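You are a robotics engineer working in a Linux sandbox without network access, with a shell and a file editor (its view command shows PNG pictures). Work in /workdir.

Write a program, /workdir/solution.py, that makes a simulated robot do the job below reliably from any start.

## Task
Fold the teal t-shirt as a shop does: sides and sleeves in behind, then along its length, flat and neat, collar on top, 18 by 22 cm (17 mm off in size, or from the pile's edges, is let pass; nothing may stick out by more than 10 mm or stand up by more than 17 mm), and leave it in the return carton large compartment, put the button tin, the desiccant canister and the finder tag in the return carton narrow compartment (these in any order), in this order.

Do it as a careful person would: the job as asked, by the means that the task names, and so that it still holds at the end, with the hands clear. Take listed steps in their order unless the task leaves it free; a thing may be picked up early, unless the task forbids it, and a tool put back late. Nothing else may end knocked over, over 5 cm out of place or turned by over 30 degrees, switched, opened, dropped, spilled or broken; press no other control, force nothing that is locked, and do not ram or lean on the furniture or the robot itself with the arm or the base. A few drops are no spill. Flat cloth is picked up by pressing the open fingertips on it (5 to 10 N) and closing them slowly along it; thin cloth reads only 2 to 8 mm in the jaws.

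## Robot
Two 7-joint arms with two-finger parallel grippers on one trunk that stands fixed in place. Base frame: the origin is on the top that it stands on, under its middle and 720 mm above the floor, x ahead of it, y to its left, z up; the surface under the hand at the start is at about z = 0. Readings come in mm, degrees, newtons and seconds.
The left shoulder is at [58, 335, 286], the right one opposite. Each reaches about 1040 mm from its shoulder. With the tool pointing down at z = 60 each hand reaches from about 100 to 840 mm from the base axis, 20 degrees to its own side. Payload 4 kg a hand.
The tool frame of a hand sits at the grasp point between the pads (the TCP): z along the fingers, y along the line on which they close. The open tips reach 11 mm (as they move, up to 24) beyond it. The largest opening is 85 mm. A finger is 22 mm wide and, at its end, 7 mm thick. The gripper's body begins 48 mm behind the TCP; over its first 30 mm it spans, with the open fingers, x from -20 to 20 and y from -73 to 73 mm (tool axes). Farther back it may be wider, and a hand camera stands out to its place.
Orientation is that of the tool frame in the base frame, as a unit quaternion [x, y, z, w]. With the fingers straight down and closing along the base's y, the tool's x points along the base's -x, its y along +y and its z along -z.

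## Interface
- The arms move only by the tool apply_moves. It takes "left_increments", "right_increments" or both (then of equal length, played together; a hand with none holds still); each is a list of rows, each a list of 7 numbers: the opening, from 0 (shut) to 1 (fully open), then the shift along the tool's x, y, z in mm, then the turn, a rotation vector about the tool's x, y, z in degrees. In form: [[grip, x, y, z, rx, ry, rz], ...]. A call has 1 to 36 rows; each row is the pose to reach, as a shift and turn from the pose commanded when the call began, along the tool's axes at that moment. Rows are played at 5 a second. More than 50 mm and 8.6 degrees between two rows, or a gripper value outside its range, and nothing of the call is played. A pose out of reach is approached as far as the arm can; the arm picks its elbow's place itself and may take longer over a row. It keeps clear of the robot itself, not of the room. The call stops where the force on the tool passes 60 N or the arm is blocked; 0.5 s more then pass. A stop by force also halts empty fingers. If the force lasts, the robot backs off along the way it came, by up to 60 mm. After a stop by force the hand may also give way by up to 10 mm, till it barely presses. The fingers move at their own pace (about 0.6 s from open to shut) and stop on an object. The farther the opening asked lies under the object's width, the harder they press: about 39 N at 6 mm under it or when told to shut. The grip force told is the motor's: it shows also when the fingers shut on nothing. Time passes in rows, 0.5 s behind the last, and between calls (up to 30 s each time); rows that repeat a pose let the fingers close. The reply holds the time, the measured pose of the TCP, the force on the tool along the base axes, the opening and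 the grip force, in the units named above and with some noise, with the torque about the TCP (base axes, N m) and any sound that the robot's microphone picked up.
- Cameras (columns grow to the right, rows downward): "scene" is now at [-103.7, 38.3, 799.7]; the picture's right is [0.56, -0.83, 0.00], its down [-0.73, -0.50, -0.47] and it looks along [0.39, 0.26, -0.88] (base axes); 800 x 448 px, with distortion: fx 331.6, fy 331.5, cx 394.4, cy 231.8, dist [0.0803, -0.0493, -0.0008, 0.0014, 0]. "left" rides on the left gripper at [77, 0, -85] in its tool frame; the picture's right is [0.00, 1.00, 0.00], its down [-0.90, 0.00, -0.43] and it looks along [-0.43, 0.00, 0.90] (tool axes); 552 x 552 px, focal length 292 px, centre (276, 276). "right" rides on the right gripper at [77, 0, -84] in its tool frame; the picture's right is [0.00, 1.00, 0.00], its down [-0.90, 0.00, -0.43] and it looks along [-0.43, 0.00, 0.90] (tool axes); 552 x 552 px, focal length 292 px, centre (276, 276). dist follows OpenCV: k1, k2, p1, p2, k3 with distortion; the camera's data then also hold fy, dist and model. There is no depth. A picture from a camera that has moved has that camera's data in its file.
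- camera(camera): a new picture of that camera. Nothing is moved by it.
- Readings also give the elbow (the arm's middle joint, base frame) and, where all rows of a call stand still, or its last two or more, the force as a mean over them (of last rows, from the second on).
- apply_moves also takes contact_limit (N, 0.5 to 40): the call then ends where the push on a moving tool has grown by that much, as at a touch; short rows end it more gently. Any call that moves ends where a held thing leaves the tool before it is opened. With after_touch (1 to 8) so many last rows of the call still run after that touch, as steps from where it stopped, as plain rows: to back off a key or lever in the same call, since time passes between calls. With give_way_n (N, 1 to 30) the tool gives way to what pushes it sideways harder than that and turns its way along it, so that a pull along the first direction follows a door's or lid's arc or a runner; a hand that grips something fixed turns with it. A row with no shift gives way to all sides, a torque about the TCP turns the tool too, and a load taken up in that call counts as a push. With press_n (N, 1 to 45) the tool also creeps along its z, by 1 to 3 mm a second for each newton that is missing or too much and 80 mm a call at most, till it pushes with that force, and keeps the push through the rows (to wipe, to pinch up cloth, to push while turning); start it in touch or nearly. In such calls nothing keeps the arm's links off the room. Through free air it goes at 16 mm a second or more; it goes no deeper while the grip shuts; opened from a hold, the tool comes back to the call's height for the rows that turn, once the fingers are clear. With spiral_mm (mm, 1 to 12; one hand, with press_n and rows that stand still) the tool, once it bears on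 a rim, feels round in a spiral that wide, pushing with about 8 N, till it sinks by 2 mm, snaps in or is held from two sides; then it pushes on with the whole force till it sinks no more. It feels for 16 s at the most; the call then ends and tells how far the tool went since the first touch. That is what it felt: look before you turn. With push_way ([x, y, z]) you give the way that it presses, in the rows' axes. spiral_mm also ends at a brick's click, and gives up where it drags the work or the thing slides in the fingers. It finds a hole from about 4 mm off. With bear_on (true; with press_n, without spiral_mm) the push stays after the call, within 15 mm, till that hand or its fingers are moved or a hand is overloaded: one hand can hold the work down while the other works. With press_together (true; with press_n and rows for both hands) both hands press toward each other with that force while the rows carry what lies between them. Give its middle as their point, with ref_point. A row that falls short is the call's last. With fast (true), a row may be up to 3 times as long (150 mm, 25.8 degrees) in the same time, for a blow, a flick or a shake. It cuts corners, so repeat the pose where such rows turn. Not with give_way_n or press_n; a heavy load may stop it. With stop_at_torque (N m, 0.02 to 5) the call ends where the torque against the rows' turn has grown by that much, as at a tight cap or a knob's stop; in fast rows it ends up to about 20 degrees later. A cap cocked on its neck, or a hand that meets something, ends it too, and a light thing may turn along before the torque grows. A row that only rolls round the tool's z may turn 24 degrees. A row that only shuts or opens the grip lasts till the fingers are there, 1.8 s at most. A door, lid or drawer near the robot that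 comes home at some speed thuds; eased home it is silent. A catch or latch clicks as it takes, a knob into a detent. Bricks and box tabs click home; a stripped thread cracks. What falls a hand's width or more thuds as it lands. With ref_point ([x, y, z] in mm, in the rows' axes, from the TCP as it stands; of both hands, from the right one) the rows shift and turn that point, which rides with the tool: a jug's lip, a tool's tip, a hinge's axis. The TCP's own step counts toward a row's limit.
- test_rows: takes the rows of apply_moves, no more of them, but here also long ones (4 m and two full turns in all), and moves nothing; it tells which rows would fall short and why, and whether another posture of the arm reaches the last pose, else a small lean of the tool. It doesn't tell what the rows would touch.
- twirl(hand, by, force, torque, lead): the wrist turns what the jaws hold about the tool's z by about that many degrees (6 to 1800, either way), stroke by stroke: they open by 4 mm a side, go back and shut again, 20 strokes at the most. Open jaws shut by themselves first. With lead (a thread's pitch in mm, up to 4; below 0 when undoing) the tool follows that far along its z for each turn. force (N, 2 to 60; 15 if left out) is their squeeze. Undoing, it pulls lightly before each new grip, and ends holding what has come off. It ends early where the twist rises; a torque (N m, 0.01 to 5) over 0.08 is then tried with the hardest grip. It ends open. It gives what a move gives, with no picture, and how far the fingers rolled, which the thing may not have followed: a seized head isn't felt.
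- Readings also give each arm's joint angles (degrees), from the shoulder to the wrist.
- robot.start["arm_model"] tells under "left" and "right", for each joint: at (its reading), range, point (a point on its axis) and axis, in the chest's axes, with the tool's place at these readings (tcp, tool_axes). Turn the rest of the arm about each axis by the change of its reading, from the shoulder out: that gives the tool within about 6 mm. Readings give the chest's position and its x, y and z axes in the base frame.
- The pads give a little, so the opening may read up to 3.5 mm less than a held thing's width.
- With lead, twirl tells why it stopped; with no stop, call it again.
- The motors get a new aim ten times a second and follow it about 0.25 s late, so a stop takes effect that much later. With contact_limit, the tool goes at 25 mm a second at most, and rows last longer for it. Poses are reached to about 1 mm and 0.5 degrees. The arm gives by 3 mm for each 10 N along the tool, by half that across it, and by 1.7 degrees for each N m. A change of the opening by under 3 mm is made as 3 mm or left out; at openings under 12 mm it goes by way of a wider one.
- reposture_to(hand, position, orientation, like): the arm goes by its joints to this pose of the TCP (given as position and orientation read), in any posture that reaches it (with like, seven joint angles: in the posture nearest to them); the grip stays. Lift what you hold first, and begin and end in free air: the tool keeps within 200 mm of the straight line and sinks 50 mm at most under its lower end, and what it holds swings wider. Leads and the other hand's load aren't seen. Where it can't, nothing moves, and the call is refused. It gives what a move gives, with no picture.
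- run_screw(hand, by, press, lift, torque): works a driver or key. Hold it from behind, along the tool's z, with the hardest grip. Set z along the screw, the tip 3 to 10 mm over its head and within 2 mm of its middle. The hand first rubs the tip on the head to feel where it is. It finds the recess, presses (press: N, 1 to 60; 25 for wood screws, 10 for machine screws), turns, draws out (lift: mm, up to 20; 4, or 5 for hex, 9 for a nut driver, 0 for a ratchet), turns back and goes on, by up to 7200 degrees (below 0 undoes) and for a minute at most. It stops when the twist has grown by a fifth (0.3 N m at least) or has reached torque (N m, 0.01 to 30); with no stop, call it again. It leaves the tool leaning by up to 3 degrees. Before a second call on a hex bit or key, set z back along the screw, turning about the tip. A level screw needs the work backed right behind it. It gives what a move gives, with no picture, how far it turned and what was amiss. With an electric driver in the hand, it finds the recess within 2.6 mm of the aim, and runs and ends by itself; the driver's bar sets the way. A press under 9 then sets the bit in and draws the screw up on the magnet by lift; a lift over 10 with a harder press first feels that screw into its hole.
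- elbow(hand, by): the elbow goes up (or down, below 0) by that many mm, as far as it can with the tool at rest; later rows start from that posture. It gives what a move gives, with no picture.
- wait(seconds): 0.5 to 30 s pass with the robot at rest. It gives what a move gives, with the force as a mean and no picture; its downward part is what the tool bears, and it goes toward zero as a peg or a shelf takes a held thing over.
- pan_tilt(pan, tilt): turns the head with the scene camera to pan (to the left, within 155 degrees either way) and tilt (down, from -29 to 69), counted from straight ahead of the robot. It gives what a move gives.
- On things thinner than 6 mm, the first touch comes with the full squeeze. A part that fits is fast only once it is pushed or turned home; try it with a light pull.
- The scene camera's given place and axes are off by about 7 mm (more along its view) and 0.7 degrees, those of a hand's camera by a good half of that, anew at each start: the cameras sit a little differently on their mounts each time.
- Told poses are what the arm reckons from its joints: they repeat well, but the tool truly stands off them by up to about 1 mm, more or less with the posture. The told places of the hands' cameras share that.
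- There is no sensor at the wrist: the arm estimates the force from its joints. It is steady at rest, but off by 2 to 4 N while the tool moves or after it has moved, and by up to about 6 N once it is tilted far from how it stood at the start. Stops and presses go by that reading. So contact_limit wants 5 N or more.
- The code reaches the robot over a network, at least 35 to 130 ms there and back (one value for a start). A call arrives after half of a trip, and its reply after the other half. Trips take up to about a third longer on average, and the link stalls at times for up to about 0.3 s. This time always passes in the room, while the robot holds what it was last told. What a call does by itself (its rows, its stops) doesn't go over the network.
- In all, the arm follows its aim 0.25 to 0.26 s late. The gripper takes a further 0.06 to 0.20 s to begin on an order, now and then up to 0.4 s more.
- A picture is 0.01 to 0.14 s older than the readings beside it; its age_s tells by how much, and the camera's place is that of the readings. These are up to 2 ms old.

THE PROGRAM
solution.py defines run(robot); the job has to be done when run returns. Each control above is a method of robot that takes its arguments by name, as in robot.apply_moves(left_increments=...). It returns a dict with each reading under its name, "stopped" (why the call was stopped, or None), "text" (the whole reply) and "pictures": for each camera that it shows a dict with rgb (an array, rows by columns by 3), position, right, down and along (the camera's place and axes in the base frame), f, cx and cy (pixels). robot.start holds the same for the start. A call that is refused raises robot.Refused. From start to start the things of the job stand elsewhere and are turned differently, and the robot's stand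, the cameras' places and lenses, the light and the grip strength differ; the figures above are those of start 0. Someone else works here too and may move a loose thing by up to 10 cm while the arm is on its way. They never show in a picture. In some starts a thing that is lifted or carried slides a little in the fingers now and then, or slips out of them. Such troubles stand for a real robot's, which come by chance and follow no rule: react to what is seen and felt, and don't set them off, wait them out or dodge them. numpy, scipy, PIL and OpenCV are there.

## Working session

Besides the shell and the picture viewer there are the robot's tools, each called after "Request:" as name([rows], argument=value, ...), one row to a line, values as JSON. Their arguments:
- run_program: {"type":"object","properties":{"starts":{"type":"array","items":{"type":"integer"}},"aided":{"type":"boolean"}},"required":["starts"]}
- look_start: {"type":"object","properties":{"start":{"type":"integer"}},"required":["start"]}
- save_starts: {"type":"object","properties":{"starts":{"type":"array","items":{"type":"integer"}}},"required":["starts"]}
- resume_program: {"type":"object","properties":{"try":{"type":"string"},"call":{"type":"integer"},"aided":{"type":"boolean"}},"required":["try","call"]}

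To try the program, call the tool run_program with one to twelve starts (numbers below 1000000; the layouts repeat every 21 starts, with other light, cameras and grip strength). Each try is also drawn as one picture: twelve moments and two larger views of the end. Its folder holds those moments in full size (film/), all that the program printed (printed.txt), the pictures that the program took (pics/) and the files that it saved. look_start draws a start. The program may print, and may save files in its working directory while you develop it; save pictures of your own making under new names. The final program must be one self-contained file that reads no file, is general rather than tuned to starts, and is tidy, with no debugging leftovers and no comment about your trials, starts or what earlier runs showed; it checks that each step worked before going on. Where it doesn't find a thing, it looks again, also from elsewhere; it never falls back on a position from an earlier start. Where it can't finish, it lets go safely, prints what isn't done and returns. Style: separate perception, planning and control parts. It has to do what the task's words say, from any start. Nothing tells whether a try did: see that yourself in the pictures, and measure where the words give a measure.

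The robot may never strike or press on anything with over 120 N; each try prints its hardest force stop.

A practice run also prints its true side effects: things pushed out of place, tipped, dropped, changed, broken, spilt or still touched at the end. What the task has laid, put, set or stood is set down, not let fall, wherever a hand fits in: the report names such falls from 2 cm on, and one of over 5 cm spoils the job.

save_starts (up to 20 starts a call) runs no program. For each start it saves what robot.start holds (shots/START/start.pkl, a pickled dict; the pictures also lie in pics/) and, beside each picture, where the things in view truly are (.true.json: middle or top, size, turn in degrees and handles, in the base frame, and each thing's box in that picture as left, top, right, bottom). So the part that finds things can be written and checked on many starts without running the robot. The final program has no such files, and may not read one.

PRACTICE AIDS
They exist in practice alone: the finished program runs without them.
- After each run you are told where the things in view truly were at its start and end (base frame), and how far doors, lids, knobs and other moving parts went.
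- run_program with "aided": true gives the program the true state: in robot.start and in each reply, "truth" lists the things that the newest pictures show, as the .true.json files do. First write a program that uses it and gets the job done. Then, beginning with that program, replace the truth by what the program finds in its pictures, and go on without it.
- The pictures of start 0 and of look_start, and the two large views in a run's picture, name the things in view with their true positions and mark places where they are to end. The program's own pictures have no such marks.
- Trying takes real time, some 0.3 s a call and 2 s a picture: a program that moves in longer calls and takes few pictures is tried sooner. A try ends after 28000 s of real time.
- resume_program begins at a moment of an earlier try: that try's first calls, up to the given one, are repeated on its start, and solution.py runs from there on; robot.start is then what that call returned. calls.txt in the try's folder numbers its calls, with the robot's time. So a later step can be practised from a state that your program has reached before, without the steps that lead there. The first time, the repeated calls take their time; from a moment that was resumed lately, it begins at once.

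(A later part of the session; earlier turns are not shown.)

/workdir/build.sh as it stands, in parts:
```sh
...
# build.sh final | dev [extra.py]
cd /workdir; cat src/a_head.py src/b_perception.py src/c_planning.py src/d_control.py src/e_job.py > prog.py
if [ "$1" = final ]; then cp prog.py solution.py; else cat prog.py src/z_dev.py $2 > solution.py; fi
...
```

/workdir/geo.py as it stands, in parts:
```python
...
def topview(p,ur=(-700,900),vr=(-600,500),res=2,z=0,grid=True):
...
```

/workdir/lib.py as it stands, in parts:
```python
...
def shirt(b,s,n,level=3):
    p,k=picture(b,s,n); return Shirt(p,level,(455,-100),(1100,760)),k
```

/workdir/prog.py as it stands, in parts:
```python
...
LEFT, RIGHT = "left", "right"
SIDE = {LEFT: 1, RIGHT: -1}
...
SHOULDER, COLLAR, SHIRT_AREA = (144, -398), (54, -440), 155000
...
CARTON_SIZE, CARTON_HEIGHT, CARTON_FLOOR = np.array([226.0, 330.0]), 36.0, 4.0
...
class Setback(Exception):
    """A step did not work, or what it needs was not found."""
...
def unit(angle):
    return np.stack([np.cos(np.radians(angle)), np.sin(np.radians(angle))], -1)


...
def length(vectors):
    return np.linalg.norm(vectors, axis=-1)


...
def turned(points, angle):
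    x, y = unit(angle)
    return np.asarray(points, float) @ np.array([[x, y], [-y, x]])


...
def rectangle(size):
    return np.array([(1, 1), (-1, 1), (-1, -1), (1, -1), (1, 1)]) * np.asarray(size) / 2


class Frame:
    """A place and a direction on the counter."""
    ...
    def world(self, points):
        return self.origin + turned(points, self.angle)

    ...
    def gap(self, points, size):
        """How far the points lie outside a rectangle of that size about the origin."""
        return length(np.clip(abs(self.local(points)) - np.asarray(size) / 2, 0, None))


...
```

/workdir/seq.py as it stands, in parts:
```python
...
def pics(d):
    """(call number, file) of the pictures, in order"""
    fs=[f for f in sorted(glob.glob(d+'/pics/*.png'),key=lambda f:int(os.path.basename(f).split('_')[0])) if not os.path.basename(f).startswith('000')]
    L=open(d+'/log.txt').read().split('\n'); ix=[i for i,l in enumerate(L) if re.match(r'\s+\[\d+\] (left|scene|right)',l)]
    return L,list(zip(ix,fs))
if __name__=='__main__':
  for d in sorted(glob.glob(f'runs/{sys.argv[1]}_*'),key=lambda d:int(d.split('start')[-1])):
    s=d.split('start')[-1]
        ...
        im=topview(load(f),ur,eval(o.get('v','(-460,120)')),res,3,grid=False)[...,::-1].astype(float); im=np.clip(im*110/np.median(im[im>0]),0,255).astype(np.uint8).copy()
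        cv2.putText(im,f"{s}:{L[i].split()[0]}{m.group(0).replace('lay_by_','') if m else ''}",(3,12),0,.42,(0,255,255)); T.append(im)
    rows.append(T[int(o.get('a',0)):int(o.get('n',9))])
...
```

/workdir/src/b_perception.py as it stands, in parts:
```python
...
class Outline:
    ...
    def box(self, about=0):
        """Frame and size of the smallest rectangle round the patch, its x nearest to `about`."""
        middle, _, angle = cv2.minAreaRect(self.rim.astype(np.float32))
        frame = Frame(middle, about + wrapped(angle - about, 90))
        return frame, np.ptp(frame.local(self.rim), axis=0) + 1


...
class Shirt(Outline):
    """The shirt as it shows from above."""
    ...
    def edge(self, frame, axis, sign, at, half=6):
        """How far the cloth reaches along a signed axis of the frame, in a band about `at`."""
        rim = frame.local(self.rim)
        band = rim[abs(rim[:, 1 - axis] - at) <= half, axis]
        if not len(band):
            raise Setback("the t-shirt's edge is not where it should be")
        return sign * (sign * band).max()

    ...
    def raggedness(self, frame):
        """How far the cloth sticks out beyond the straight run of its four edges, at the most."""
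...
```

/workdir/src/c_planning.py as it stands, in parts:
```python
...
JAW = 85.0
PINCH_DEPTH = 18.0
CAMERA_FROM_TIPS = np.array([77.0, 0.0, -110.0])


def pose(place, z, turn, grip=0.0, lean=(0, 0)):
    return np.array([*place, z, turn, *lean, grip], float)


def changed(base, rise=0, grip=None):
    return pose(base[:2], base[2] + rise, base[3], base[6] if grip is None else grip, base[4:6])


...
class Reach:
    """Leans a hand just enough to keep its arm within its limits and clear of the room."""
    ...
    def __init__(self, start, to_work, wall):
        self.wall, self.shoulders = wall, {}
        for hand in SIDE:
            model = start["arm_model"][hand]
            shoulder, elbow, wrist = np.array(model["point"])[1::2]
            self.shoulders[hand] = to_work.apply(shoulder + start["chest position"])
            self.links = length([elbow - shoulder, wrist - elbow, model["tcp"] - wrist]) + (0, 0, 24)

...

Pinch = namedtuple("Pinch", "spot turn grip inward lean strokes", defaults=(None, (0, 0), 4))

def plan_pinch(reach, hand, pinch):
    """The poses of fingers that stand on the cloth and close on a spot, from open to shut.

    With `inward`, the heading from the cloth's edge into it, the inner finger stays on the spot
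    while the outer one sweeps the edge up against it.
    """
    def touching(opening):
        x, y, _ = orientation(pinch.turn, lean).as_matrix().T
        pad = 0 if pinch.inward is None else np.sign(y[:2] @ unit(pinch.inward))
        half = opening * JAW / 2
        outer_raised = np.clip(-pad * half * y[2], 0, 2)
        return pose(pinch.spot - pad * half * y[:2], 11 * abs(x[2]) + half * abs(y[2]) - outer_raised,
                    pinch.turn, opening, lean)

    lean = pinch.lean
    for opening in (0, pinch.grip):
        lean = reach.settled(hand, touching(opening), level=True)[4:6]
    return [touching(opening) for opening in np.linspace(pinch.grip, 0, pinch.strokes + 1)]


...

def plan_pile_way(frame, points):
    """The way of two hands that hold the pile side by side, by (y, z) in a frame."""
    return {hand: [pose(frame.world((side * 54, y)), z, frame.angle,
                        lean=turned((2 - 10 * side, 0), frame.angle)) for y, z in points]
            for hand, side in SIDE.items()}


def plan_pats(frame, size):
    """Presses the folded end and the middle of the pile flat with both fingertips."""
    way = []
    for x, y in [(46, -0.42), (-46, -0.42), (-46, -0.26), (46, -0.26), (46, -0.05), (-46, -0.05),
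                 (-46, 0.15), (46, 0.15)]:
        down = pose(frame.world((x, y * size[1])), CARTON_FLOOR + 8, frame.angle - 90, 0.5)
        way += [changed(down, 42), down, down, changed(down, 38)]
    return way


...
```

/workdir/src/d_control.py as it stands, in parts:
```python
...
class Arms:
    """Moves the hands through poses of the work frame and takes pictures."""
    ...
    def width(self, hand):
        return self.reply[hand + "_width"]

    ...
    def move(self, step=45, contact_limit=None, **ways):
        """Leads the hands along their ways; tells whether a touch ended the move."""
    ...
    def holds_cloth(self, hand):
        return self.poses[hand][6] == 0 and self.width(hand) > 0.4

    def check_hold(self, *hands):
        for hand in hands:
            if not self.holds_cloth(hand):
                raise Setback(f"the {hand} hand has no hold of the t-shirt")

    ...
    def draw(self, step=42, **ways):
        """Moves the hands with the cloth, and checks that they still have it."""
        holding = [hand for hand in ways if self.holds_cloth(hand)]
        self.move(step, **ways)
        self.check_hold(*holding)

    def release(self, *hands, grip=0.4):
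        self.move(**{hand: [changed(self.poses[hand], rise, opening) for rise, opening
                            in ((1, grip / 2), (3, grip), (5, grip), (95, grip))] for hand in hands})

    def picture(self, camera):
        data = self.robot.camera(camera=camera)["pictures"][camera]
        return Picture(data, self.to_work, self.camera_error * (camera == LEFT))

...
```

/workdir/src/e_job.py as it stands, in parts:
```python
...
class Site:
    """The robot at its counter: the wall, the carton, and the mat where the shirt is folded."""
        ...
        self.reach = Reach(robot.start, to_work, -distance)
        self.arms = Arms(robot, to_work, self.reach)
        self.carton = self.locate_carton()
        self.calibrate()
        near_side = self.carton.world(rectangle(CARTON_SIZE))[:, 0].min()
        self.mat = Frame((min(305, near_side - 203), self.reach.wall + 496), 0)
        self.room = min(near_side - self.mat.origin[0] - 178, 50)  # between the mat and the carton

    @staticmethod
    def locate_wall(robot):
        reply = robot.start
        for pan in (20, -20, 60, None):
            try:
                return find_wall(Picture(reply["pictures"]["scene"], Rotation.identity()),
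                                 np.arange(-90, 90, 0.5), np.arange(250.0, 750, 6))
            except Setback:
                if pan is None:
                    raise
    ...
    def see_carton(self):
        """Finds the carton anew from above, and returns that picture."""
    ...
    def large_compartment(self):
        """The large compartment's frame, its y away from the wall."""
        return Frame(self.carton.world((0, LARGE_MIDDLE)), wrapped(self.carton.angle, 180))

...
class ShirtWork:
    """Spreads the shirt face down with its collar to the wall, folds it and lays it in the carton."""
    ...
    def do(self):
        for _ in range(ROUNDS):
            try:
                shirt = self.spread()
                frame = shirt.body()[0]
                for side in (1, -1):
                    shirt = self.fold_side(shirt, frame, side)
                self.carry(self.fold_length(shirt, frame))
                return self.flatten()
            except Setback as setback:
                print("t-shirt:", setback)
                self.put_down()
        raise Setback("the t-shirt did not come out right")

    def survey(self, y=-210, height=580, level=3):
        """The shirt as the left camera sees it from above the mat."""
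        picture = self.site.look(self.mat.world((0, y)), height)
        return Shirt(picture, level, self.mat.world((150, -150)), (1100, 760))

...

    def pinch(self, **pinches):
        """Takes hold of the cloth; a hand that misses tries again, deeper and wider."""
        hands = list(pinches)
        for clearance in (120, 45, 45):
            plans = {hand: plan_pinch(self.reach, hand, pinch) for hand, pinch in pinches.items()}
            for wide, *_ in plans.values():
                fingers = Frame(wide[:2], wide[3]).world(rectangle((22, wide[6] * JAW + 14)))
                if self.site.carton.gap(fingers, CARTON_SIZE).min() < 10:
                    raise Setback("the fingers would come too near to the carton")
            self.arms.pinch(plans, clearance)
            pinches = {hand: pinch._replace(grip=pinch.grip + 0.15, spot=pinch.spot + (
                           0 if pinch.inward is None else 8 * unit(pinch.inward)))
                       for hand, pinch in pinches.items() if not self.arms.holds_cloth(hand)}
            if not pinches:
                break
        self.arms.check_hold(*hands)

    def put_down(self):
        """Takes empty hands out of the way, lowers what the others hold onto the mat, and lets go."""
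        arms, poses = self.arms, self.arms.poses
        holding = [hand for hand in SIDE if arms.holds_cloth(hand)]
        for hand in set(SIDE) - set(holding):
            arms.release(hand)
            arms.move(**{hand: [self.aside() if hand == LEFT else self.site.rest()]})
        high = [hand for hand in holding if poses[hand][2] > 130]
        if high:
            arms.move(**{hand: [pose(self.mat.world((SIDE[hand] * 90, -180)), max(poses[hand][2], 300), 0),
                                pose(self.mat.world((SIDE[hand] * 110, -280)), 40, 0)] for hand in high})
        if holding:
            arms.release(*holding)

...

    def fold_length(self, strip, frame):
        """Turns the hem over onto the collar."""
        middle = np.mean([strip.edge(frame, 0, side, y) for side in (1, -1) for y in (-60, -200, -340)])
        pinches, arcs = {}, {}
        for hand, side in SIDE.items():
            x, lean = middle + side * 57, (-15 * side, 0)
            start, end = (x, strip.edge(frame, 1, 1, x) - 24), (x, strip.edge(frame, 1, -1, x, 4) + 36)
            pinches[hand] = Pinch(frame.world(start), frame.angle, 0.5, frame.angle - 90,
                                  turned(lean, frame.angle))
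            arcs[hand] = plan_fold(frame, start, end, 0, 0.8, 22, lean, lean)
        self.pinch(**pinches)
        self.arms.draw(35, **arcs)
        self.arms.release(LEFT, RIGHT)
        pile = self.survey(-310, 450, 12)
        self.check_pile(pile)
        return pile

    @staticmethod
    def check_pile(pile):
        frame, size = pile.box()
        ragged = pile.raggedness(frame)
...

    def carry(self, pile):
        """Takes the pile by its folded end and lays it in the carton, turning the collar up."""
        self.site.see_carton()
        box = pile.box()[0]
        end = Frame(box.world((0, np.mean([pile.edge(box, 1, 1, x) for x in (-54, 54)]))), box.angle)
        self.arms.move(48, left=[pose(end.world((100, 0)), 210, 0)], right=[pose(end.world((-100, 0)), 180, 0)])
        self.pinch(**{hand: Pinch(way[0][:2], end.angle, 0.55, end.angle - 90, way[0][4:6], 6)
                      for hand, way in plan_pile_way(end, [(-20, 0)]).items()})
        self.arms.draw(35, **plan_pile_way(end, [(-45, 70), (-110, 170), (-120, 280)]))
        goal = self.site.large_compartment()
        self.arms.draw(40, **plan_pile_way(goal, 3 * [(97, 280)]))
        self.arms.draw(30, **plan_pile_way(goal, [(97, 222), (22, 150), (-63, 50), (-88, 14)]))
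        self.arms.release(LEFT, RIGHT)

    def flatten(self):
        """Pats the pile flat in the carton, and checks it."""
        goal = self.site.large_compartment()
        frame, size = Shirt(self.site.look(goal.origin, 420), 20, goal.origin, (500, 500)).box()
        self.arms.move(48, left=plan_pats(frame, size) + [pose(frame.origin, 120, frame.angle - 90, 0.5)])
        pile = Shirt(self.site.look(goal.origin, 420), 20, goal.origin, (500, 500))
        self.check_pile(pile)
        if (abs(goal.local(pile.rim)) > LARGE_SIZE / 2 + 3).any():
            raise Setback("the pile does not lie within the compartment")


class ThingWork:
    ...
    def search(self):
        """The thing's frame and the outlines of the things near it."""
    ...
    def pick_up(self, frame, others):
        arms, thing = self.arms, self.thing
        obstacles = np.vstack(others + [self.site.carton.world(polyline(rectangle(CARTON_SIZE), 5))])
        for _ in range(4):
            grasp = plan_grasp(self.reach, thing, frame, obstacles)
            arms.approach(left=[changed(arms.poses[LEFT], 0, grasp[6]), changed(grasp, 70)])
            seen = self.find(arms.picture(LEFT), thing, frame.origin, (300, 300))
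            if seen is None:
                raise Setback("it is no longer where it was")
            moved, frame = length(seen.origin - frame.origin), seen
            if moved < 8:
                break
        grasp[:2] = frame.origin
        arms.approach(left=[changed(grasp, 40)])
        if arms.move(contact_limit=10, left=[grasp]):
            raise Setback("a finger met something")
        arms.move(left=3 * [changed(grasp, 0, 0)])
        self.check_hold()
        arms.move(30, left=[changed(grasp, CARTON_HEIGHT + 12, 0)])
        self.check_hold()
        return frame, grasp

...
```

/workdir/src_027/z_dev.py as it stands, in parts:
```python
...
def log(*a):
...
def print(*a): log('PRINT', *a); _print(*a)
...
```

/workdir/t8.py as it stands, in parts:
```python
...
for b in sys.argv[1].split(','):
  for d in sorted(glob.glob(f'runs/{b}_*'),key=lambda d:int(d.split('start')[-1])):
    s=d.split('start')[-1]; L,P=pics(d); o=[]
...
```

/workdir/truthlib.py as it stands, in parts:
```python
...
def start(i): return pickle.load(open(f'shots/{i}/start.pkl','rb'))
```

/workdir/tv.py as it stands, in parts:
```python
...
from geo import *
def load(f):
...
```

View /workdir/view/a.png

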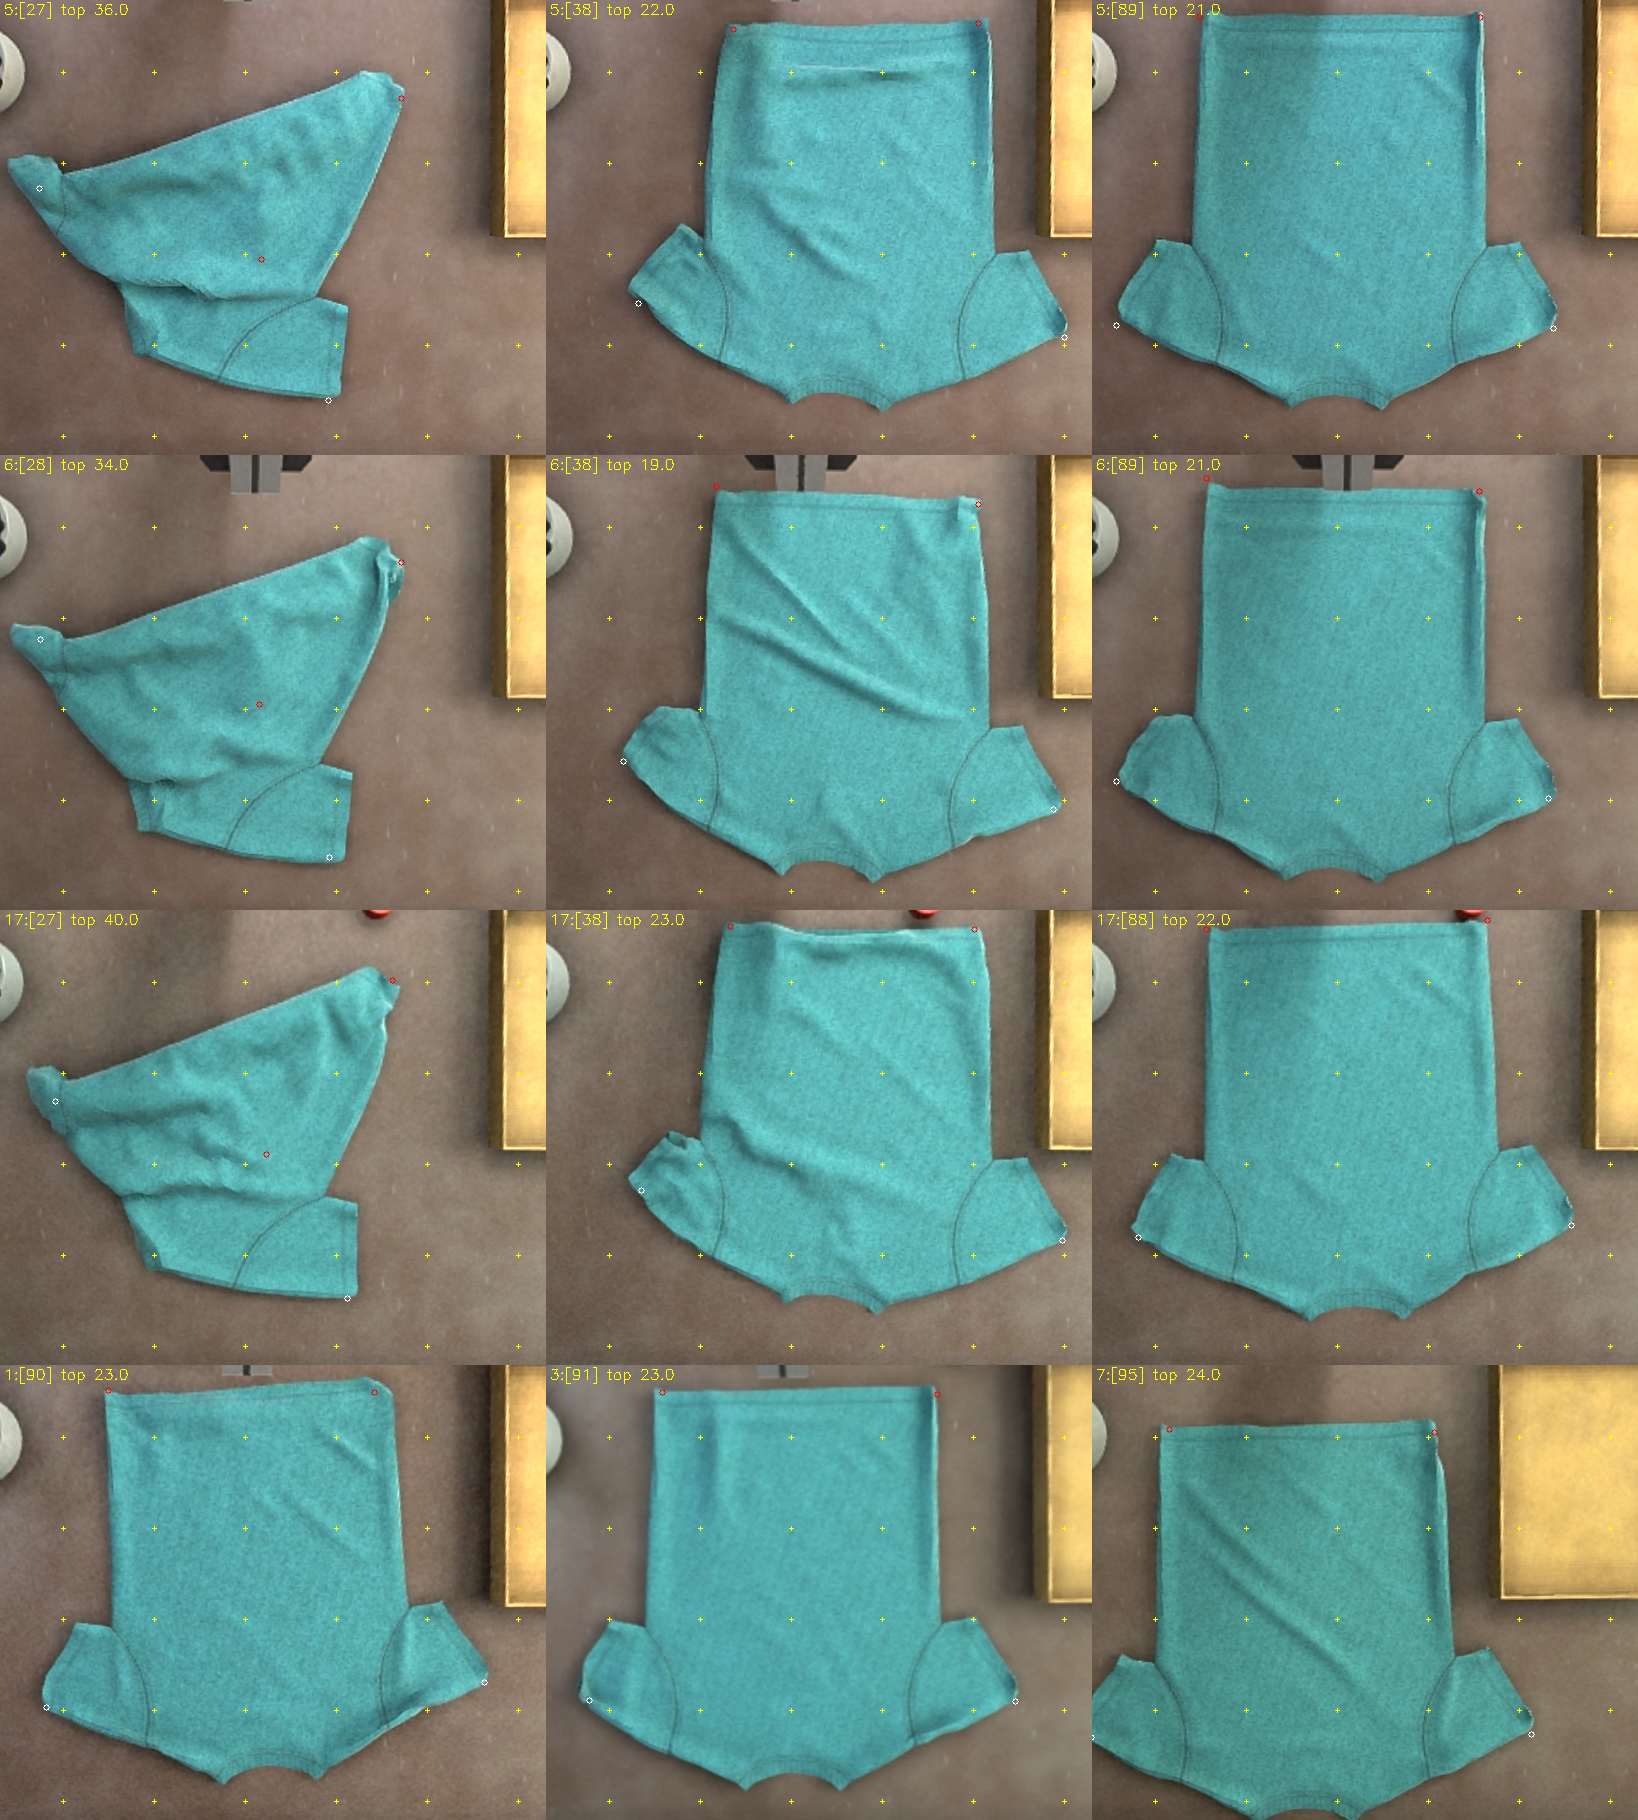

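```bash
cd /workdir; cat > piles.py <<'E'
"""piles.py batch [only=]: strip, pile on the mat, in the carton before and after patting"""
import sys,re,glob,cv2,numpy as np
from geo import *
from tv import load
from seq import pics
o=dict(a.split('=') for a in sys.argv[2:] if '=' in a); res=float(o.get('r',1.0)); R=[]
for d in sorted(glob.glob(f'runs/{sys.argv[1]}_*'),key=lambda d:int(d.split('start')[-1])):
    s=d.split('start')[-1]
    if 'only' in o and s not in o['only'].split(','): continue
    L,P=pics(d); T={}
    c=re.search(r'carton \[\s*(\S+)\s+(\S+?)\s*\]',' '.join(l for l in L if l.startswith('SITE'))); cu=float(c[1]) if c else 684
    mu=min(305,cu-113-203)
    for i,f in P:
        pv=' '.join(l for l in L[max(i-14,0):i] if l.startswith('[')); nx=' '.join(L[i+1:i+6]); last=pv[pv.rfind('look<'):][:60]
        if 'survey' in last and 'fold_length' in nx: key,uv,z=0,(mu,-270),10
        elif 'survey' in last and 'fold_length' in pv: key,uv,z=1,(mu,-280),15
        elif 'flatten' in last or 'inspect' in last: key,uv,z=(2 if 'carry' in pv else 3),(cu,-50),22
        else: continue
        ur,vr=(uv[0]-130,uv[0]+130),(uv[1]-150,uv[1]+150)
        im=topview(load(f),ur,vr,res,z,grid=False)[...,::-1].astype(float); im=np.clip(im*135/np.median(im[...,1][im[...,1]>0]),0,255).astype(np.uint8).copy()
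        m=re.search(r'k (\S+)',L[i])
        if m:
            for j,k in enumerate(eval(m.group(1))): cv2.circle(im,(int((k[0]-ur[0])/res),int((vr[1]-k[1])/res)),3,(0,0,255) if j<2 else (255,255,255),1)
        cv2.putText(im,f"{s}:{L[i].split()[0]} "+(re.search(r'top \S+',L[i])[0] if m else ''),(3,14),0,.5,(0,255,255)); T[key]=im
    if T: z=0*list(T.values())[0]; R.append(np.hstack([T.get(k,z) for k in eval(o.get('c','range(4)'))]))
k=int(o.get('k',2))
while len(R)%k: R.append(0*R[0])
cv2.imwrite('view/a.png',np.vstack([np.hstack(R[i:i+k]) for i in range(0,len(R),k)]))
E
rm view/a.png; python piles.py 028 r=1.05
```

```text
(no output)
```

View /workdir/view/a.png

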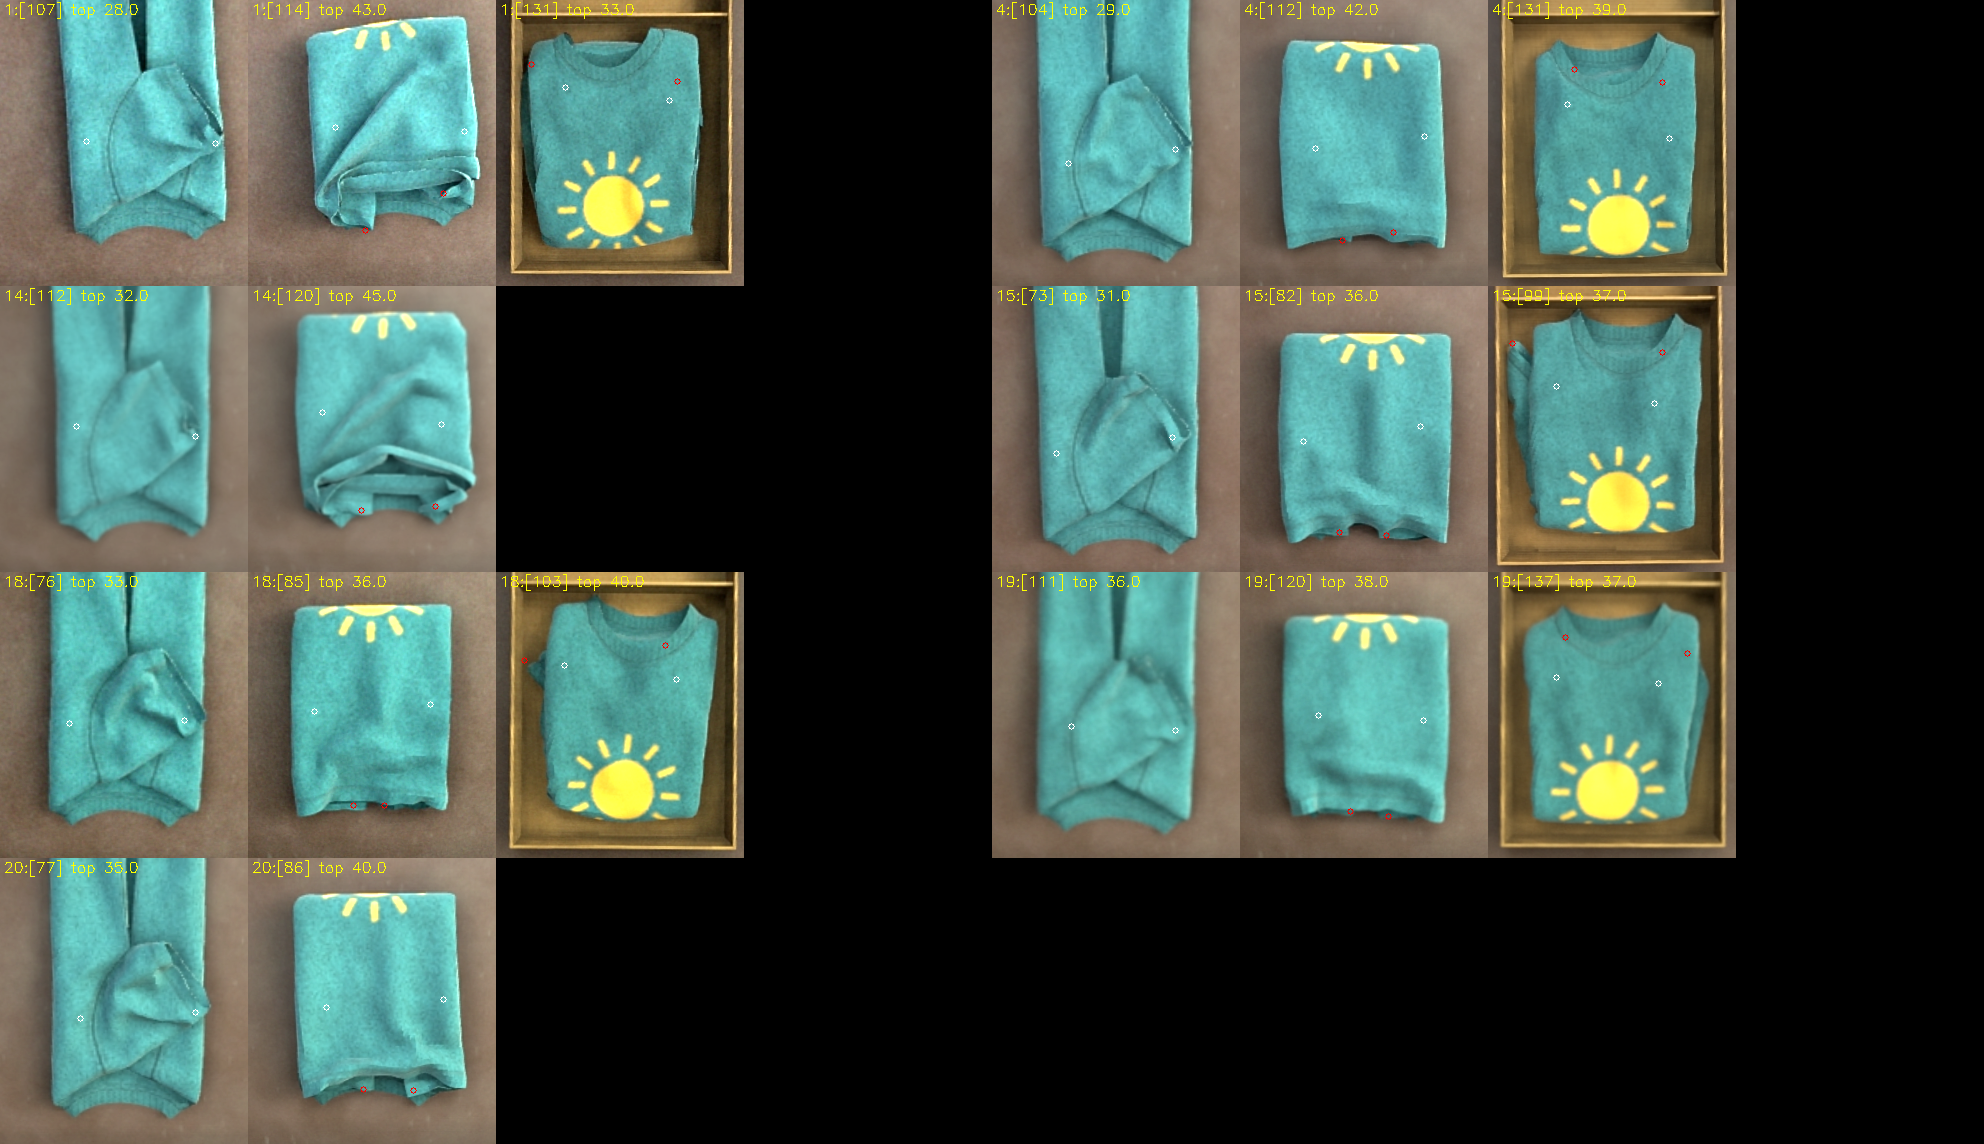

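```bash
cd /workdir; for b in 012 013 014 015 016 017 018 019; do echo "== $b"; sed -n '/^def run/,$p' runs/${b}_start1/solution.py | grep -v "^\s*$" | tail -n 9 | cut -c1-200; done 2>&1 | head -90; sed -n '/\[82\] left/,/\[95\] left/p' runs/028_start15/log.txt | cut -c1-190; for s in 14 20 1 4 18 19; do grep -A1 -E "pinch<pinch (4|6)" runs/028_start$s/log.txt | grep -B1 -E "draw<(fold_length|carry)" | grep pinch | sed 's/.*\] pinch<pinch//' | cut -c1-150; done
```

```text
== 012
def run(robot):
    b=Bot(robot); b.grip['left']=0
    hem(b)
    pair(b,[(-120,250,10),(-385,470,35)],half=145,step=42,hold=2,tag='hang'); b.cam('scene')
    pair(b,[(-360,430,33),(10,50,5),(35,30,0)],half=145,step=45)
    b.release(); m=b.look(); report(m)
    c=np.mean(m.row(-100)); log('c',c)
    side(b,m,1,c); m=b.look(); report(m)
== 013
def run(robot):
    b=Bot(robot); b.grip['left']=0; b.grip['right']=.35
    m=Map(b.cam('left')); c=299
    side(b,m,-1,c); m=b.look(at=(300,-150)); report(m)
    length(b,m,c); m=b.look(at=(300,-240),H=400); report(m)
    stereo(b,(300,-240))
== 014
def run(robot):
    b=Bot(robot); b.grip['left']=0; b.grip['right']=.4
    b.head(40,50)
    b.path(left=[Q('left',400,-300,230,0)],right=[Q('right',200,-320,200,0)],step=48)
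    carry(b,306,-352)
    b.path(left=[Q('left',700,0,250,-90)],right=[Q('right',350,-200,250,0)],step=48)
    stereo(b,(680,-20),H=400)
== 015
def run(robot):
    b=Bot(robot); b.note(robot.start,'start')
    b.head(-100,40); b.cam('scene')
    b.head(-100,10); b.cam('scene')
== 016
def run(robot):
    b=Bot(robot); b.grip['left']=0; b.grip['right']=.4
    b.head(40,50)
    b.path(left=[Q('left',400,-300,230,0)],right=[Q('right',200,-320,200,0)],step=48)
    carry(b,306,-352,cu=678,vend=28)
    b.path(left=[Q('left',700,0,250,-90)],right=[Q('right',350,-200,250,0)],step=48)
    stereo(b,(680,-20),H=400)
== 017
def run(robot):
    b=Bot(robot); b.grip['left']=0; b.grip['right']=.4; i=variant()
    b.head(40,50)
    b.path(left=[Q('left',400,-220,230,0)],right=[Q('right',200,-220,200,0)],step=48)
    carry2(b,307,-172,cu=682,lean=[20,0][i])
    b.path(left=[Q('left',700,0,250,-90)],right=[Q('right',350,-200,250,0)],step=48)
    stereo(b,(680,-20),H=400)
== 018
def run(robot):
    b=Bot(robot); b.grip['left']=0; b.grip['right']=.4; i=variant()
    b.head(40,50)
    b.path(left=[Q('left',400,-220,230,0)],right=[Q('right',200,-220,200,0)],step=48)
    carry2(b,307,-172,cu=682,lean=[20,0][i])
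    b.path(left=[Q('left',700,0,250,-90)],right=[Q('right',350,-200,250,0)],step=48)
    stereo(b,(680,-20),H=400)
== 019
    if i==0:
        for u,v in [(740,-55),(715,-30),(740,-140),(625,-140)]:
            b.path(step=48,left=[P(u,v,90,0),P(u,v,50,0),P(u,v,25+12,0),(None,None),P(u,v,90,0)],tag='pat'); b.cam('left')
        b.path(left=[Q('left',700,0,250,-90)],step=48)
        stereo(b,(680,-20),H=400)
    else:
        m=Map(b.cam('left'),z=8); length2(b,m,304)
        m=b.look(at=(300,-60),H=480); report(m)
        stereo(b,(300,-60),H=480)
     [82] left k [[279,-389,4],[329,-392,2],[242,-293,14],[365,-277,20]] neck [313,-378,2] top 36.0 open 0.24
PRINT pile 183x221 rag 5
[83 1222 t=184.7] look<see_carton 10 L[687,39,355] t-90 l[-1,-10] w0.0 F[1,-1,-1] | R[57,-317,201] t39 l[0,0] w34.4 F[-1,0,-1] 
     [84] left k [[279,-389,4],[329,-392,2],[242,-293,14],[365,-277,20]] neck [313,-378,2] top 36.0 open 0.24
[85 1229 t=188.2] carry<dev 12 L[409,-180,209] t-1 l[0,0] w0.0 F[0,0,0] | R[210,-179,181] t-0 l[0,0] w0.0 F[-1,-1,-1] 
[86 1232 t=189.6] pinch<carry 4 L[363,-177,121] t-0 l[-8,0] w46.5 F[2,-1,0] | R[254,-176,123] t-0 l[12,0] w46.8 F[0,-1,-1] 
[87 1245 t=191.2] pinch<carry 5 L[362,-180,7] t-0 l[-8,-1] w48.4 F[2,-3,12] | R[256,-176,8] t-0 l[12,0] w47.6 F[0,-3,11] 
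[88 1284 t=193.0] pinch<carry 6 L[362,-202,8] t0 l[-9,-1] w6.7 F[-2,1,19] | R[258,-196,9] t0 l[13,0] w8.4 F[-1,2,12] 
[89 1345 t=195.8] draw<carry 11 L[363,-300,280] t0 l[-8,0] w5.9 F[1,-1,0] | R[254,-299,282] t-0 l[12,0] w3.1 F[0,0,-1] 
[90 1407 t=199.7] draw<carry 16 L[738,48,277] t0 l[-8,0] w6.4 F[1,-2,0] | R[630,47,281] t-5 l[39,11] w3.1 F[1,-1,-2] 
[91 1453 t=202.9] draw<carry 13 L[738,-137,15] t0 l[-8,0] w6.4 F[-1,0,6] | R[632,-136,17] t-1 l[21,6] w3.1 F[0,0,1] 
[92 1475 t=205.7] release<carry 6 L[738,-138,106] t0 l[-8,0] w34.4 F[1,-2,0] | R[631,-137,109] t-1 l[24,6] w34.4 F[0,-2,1] 
[93 1482 t=210.2] look<flatten 13 L[685,8,294] t-90 l[-1,-10] w0.0 F[2,0,-2] | R[57,-317,201] t39 l[0,0] w34.4 F[0,-2,-1] 
[94 1487 t=213.9] unwind<look reposture_to L[685,8,294] t-90 l[-1,-10] w0.0 F[2,0,-2] | R[57,-317,201] t39 l[0,0] w34.4 F[1,0,0] 
     [95] left k [[583,42,9],[735,31,8],[626,-8,25],[730,-25,23]] neck [706,62,6] top 43.0 open 0.28
```

```bash
cd /workdir; sed -n '/^def carry(/,/^def [a-z]*[^y](/p' runs/016_start1/solution.py | head -30 | cut -c1-220; sed -n '/^def length2(/,/^def /p' runs/019_start1/solution.py | head -22| cut -c1-220; for b in 020 021 022 023 024; do echo "== $b"; sed -n '/^def run/,$p' runs/${b}_start1/solution.py | grep -v "^\s*$" | tail -n 6 | cut -c1-160; done;  for s in 14 20 1 4 18 19 15; do echo $s $(grep -E "^\[" runs/028_start$s/log.txt | grep -B1 -E "draw<(fold_length|carry)" | grep -oE "draw<\w+|w[0-9.]+" | tr '\n' ' '); done; python - <<'E'
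import glob,cv2,numpy as np
from geo import *
from tv import load
T=[]
for b in ('014','016','017','018'):
    for d in sorted(glob.glob(f'runs/{b}_*')):
        f=sorted(glob.glob(d+'/pics/*left.png'))[-1]
        im=topview(load(f),(550,820),(-200,130),1.1,20,grid=False)[...,::-1].copy(); cv2.putText(im,b,(3,14),0,.5,(0,255,255)); T.append(im)
for b in ('019','020','021'):
    f=sorted(glob.glob(f'runs/{b}_start1/pics/*left.png'))[-1]
    im=topview(load(f),(170,440),(-230,100),1.1,20,grid=False)[...,::-1].copy(); cv2.putText(im,b,(3,14),0,.5,(0,255,255)); T.append(im)
cv2.imwrite('view/a.png',np.hstack(T))
E
```

```text
== 020
        b.path(left=[Q('left',700,0,250,-90)],step=48)
        stereo(b,(680,-20),H=400)
    else:
        m=Map(b.cam('left'),z=8); length2(b,m,304)
        m=b.look(at=(300,-60),H=480); report(m)
        stereo(b,(300,-60),H=480)
== 021
def run(robot):
    b=Bot(robot); b.grip['left']=0; b.grip['right']=.5
    m=Map(b.cam('left')); c=299
    sidelay(b,m,1,c,300,1); m=b.look(at=(300,-150)); report(m); c=np.mean(m.row(-80))
    sidelay(b,m,-1,c,300,-1); m=b.look(at=(300,-150)); report(m)
== 022
        b.path(left=[Q('left',700,0,250,-90)],step=48)
        stereo(b,(680,-20),H=400)
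    else:
        m=Map(b.cam('left')); c=317
        sidelay(b,m,1,c,315,1); m=b.look(at=(300,-150)); report(m); c=np.mean(m.row(-80))
        sidelay(b,m,-1,c,315,-1); m=b.look(at=(300,-150)); report(m)
== 023
        b.path(left=[Q('left',700,0,250,-90)],step=48)
        stereo(b,(680,-20),H=400)
    else:
        m=Map(b.cam('left')); c=317
        sidelay(b,m,1,c,315,1); m=b.look(at=(300,-150)); report(m); c=np.mean(m.row(-80))
        sidelay(b,m,-1,c,315,-1); m=b.look(at=(300,-150)); report(m)
== 024
def run(robot):
    b=Bot(robot); b.grip['left']=0; b.grip['right']=0
    pair(b,[(-150,470,10),(-160,440,10),(-385,215,35)],half=145,step=45,hold=2); b.cam('scene')
    pair(b,[(-385,470,35)],half=145,step=45,hold=2); b.cam('scene')
    pair(b,[(-360,430,33),(10,50,5),(35,30,0)],half=145,step=45)
    b.release(); m=b.look(at=(300,-150)); report(m)
14 w2.7 w3.6 draw<fold_length w2.4 w3.3 draw<fold_length w2.4 w3.3 w8.1 w8.4 draw<carry w2.4 w0.0
20 w3.2 w3.6 draw<fold_length w3.2 w3.6 draw<fold_length w3.2 w3.6 w7.1 w2.0 draw<carry w0.0 w2.0
1 w2.0 w3.6 draw<fold_length w2.0 w3.2 w5.6 w3.6 draw<carry w4.4 w3.2 draw<carry w4.4 w3.2 draw<carry w4.4 w3.2
4 w4.4 w3.2 draw<fold_length w4.0 w3.2 draw<fold_length w4.0 w3.2 w6.8 w6.4 draw<carry w4.4 w6.0 draw<carry w4.4 w5.6 draw<carry w4.4 w5.2
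18 w3.6 w4.0 draw<fold_length w3.6 w3.6 draw<fold_length w3.6 w3.6 w6.0 w2.4 draw<carry w4.8 w2.0 draw<carry w4.8 w2.0 draw<carry w4.8 w2.0
19 w3.9 w4.5 draw<fold_length w3.6 w4.5 draw<fold_length w3.6 w4.5 w7.5 w5.1 draw<carry w2.7 w4.8 draw<carry w2.7 w4.5 draw<carry w2.7 w4.5
15 w3.6 w3.6 draw<fold_length w3.6 w3.6 draw<fold_length w3.6 w3.6 w6.7 w8.4 draw<carry w5.9 w3.1 draw<carry w6.4 w3.1 draw<carry w6.4 w3.1
```

View /workdir/view/a.png

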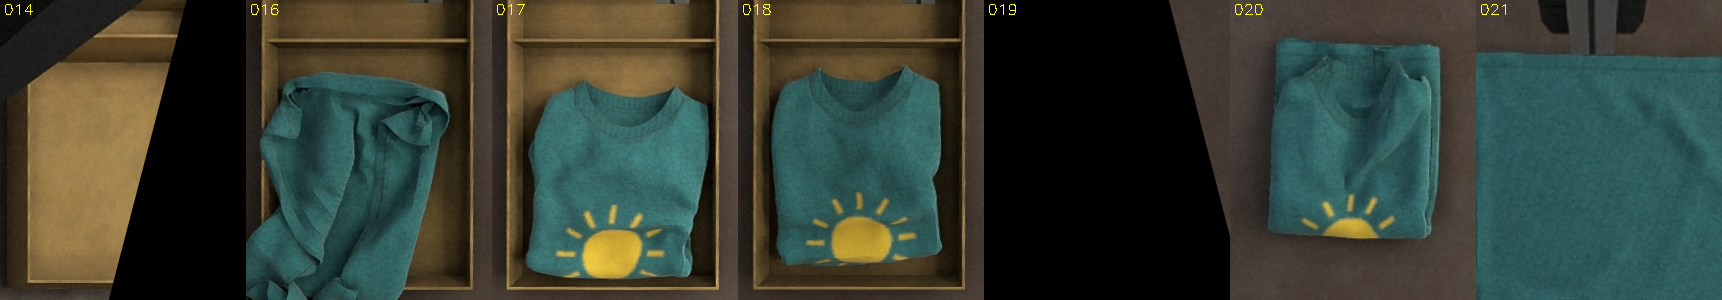

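```bash
cd /workdir; python - <<'E'
def sub(f,a,b):
    s=open(f).read(); assert a in s,(f,a); open(f,'w').write(s.replace(a,b,1))
def between(f,a,b,new):
    s=open(f).read(); i=s.index(a); j=s.index(b,i); open(f,'w').write(s[:i]+new+s[j:])
B,C,D,E='src/b_perception.py','src/c_planning.py','src/d_control.py','src/e_job.py'
sub(C,'Pinch = namedtuple("Pinch", "spot turn grip inward lean strokes", defaults=(None, (0, 0), 4))',
      '# `least` is the opening that shows when the fingers have all the layers that they are meant to hold.\nPinch = namedtuple("Pinch", "spot turn grip inward lean least", defaults=(None, (0, 0), 0.4))')
sub(C,'np.linspace(pinch.grip, 0, pinch.strokes + 1)','np.linspace(pinch.grip, 0, int(11 * pinch.grip) + 1)')
between(C,'def plan_pile_way(','def plan_pats','''def plan_pair_way(frame, points):
    """The way of two hands that hold an end of the strip or the pile, by (y, z) in a frame."""
    return {hand: [pose(frame.world((side * PAIR_OFFSET, y)), z, frame.angle,
                        lean=turned((2 - 12 * side, 0), frame.angle)) for y, z in points]
            for hand, side in SIDE.items()}


def plan_end_pinches(shirt, frame, sign, depth, scoop, least):
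    """Two pinches of the strip's or the pile's end; `scoop` leans the outer fingers down."""
    pinches = {}
    for hand, side in SIDE.items():
        x = side * PAIR_OFFSET
        spot = frame.world((x, shirt.edge(frame, 1, sign, x) - sign * depth))
        pinches[hand] = Pinch(spot, frame.angle, (depth + 20) / JAW, frame.angle - 90 * sign,
                              turned((2 - 12 * side, -sign * scoop), frame.angle), least)
    return pinches


''')
sub(C,'PINCH_DEPTH = 18.0\n','PINCH_DEPTH = 18.0\nPAIR_OFFSET = 56.0  # of each hand from the middle line, where both hold one end of the folded shirt\n')
between(E,'    def pinch(self, **pinches):','    def put_down','''    def pinch(self, **pinches):
        """Takes hold of the cloth; a hand that misses a layer tries again, deeper and wider.

        Returns the spots that are held.
        """
        spots = {}
        for clearance in (120, 45, 45):
            plans = {hand: plan_pinch(self.reach, hand, pinch) for hand, pinch in pinches.items()}
            for wide, *_ in plans.values():
                fingers = Frame(wide[:2], wide[3]).world(rectangle((22, wide[6] * JAW + 14)))
                if self.site.carton.gap(fingers, CARTON_SIZE).min() < 10:
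                    raise Setback("the fingers would come too near to the carton")
            holding = [hand for hand in pinches if self.arms.holds_cloth(hand)]
            if holding:
                self.arms.release(*holding, rise=35)
            self.arms.pinch(plans, clearance)
            spots.update({hand: pinch.spot for hand, pinch in pinches.items()})
            pinches = {hand: pinch._replace(grip=min(pinch.grip + 0.13, 1), spot=pinch.spot + (
                           0 if pinch.inward is None else 7 * unit(pinch.inward)))
                       for hand, pinch in pinches.items() if self.arms.width(hand) <= pinch.least}
            if not pinches:
                break
        self.arms.check_hold(*spots)
        return spots

''')
sub(D,'''    def release(self, *hands, grip=0.4):
        self.move(**{hand: [changed(self.poses[hand], rise, opening) for rise, opening
                            in ((1, grip / 2), (3, grip), (5, grip), (95, grip))] for hand in hands})''',
'''    def release(self, *hands, grip=0.4, rise=95):
        self.move(**{hand: [changed(self.poses[hand], *step)
                            for step in ((1, grip / 2), (3, grip), (5, grip), (rise, grip))] for hand in hands})''')
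between(E,'    def fold_length(','    @staticmethod\n    def check_pile','''    def fold_length(self, strip, frame):
        """Lifts the hem, which draws the strip clear of the wall, and turns it over onto the collar."""
        middle = np.mean([strip.edge(frame, 0, side, y) for side in (1, -1) for y in (-60, -200, -340)])
        frame = Frame(frame.world((middle, 0)), frame.angle)
        pinches = plan_end_pinches(strip, frame, 1, 28, 2, 2.9)
        spots = self.pinch(**pinches)
        self.arms.draw(30, **plan_pair_way(frame, [(-28, 60), (-15, 170), (-80, 180), (-145, 168)]))
        collar = Shirt(self.arms.picture(LEFT), 5, frame.world((0, -350)), (320, 240))
        points = np.mean([collar.edge(frame, 1, -1, side * COLLAR[0], 15) for side in (1, -1)])
        ways = {}
        for hand, spot in spots.items():
            end = points + 44 + length(spot - pinches[hand].spot)
            ways[hand] = plan_pair_way(frame, [(end + 118, 155), (end + 55, 120), (end + 15, 70), (end, 22)])[hand]
        self.arms.draw(30, **ways)
        self.arms.release(LEFT, RIGHT)
        pile = self.survey(-240, 450, 12)
        self.check_pile(pile)
        return pile

''')
between(E,'    def carry(self','    def flatten','''    def carry(self, pile):
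        """Takes the pile by hem and collar together, and lays it in the carton with the collar up."""
        self.site.see_carton()
        frame, size = pile.box()
        end = -size[1] / 2
        self.arms.move(48, left=[pose(frame.world((100, end + 30)), 210, 0)],
                       right=[pose(frame.world((-100, end + 30)), 180, 0)])
        self.pinch(**plan_end_pinches(pile, frame, -1, 34, 7, 4.8))
        self.arms.draw(30, **plan_pair_way(frame, [(end + 50, 70), (end + 120, 170), (end + 140, 265)]))
        goal = self.site.large_compartment()
        self.arms.draw(40, **plan_pair_way(goal, 3 * [(-100, 265)]))
        self.arms.picture("scene")
        self.arms.draw(25, **plan_pair_way(goal, [(-100, 205), (-35, 150), (45, 60), (70, 16)]))
        self.arms.release(LEFT, RIGHT)

''')
E
cat > xr.py <<'E'
def resumed(robot, wall, carton, err):
    site = Site.__new__(Site); to_work = Rotation.from_euler("z", -45, degrees=True)
    st = dict(robot.start); st.setdefault('arm_model', ARM); st.setdefault('chest position', [0.1, 0.1, 285.6])
    site.reach = Reach(st, to_work, wall); site.arms = Arms(robot, to_work, site.reach); site.arms.camera_error = np.array(err)
    for h in SIDE:
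        if site.arms.poses[h][6] < 0.1: site.arms.poses[h][6] = 0
    site.carton = Frame(carton[:2], carton[2]); near = carton[0] - 113
    site.mat = Frame((min(305, near - 203), wall + 496), 0); site.room = min(near - site.mat.origin[0] - 178, 50)
    log('SITE wall', wall, 'carton', site.carton.origin, carton[2], 'err', np.array(err))
    return site
def _cp(pile):
    frame, size = pile.box(); print(f"pile {size[0]:.0f}x{size[1]:.0f} rag {pile.raggedness(frame):.0f}")
ShirtWork.check_pile = staticmethod(_cp)
E
python - <<'E'
import truthlib as T
m=T.start(15)['arm_model']; open('xr.py','a').write('ARM = '+repr({h:{k:m[h][k] for k in('point','tcp')} for h in('left','right')})+'\n')
E
grep -h "^SITE" runs/028_start{15,1,18}/log.txt; grep ^BODY runs/028_start15/log.txt | tail -1;  grep ^BODY runs/028_start1/log.txt | tail -1; grep -n "^7[2-4]" runs/028_start15/calls.txt | cut -c1-100;  sed -n '72,75p' runs/028_start15/calls.txt | cut -c1-100; grep -E "^\[7[4-7] " runs/028_start15/log.txt | cut -c1-170
```

```text
SITE wall -452.0 carton [685.5 -12.1] 0.9 err [ 3.7 -3.9] frame -44.5
SITE wall -442.0 carton [683.2 -17.2] 0.2 err [ 0.1 -2.7] frame -45.0
SITE wall -444.0 carton [685.  -16.2] -0.3 err [-3.4 -3.1] frame -45.0
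BODY [305.  46.] 0.8 miss 2.3 worst 9 area 154 span 505
BODY [301.  61.] 3.2 miss 5.1 worst 15 area 146 span 492
72:72 163.1 s apply_moves
73:73 163.2 s camera
74:74 167.3 s apply_moves
72 163.1 s apply_moves
73 163.2 s camera
74 167.3 s apply_moves
75 168.9 s apply_moves
[74 1075 t=167.3] pinch<fold_length 13 L[364,43,124] t0 l[-27,0] w42.3 F[2,-1,1] | R[250,41,124] t0 l[15,0] w42.8 F[-1,0,-1] 
[75 1081 t=168.9] pinch<fold_length 5 L[363,42,7] t0 l[-27,0] w43.1 F[3,-1,8] | R[251,41,6] t0 l[15,0] w43.1 F[-1,-1,3] 
[76 1102 t=170.3] pinch<fold_length 4 L[362,22,7] t0 l[-27,0] w3.6 F[2,2,11] | R[252,21,6] t0 l[15,0] w3.6 F[0,0,4] 
[77 1170 t=174.9] draw<fold_length 19 L[365,-361,24] t0 l[-16,0] w3.6 F[0,-2,-1] | R[252,-358,24] t0 l[9,0] w3.6 F[0,0,0] 
```

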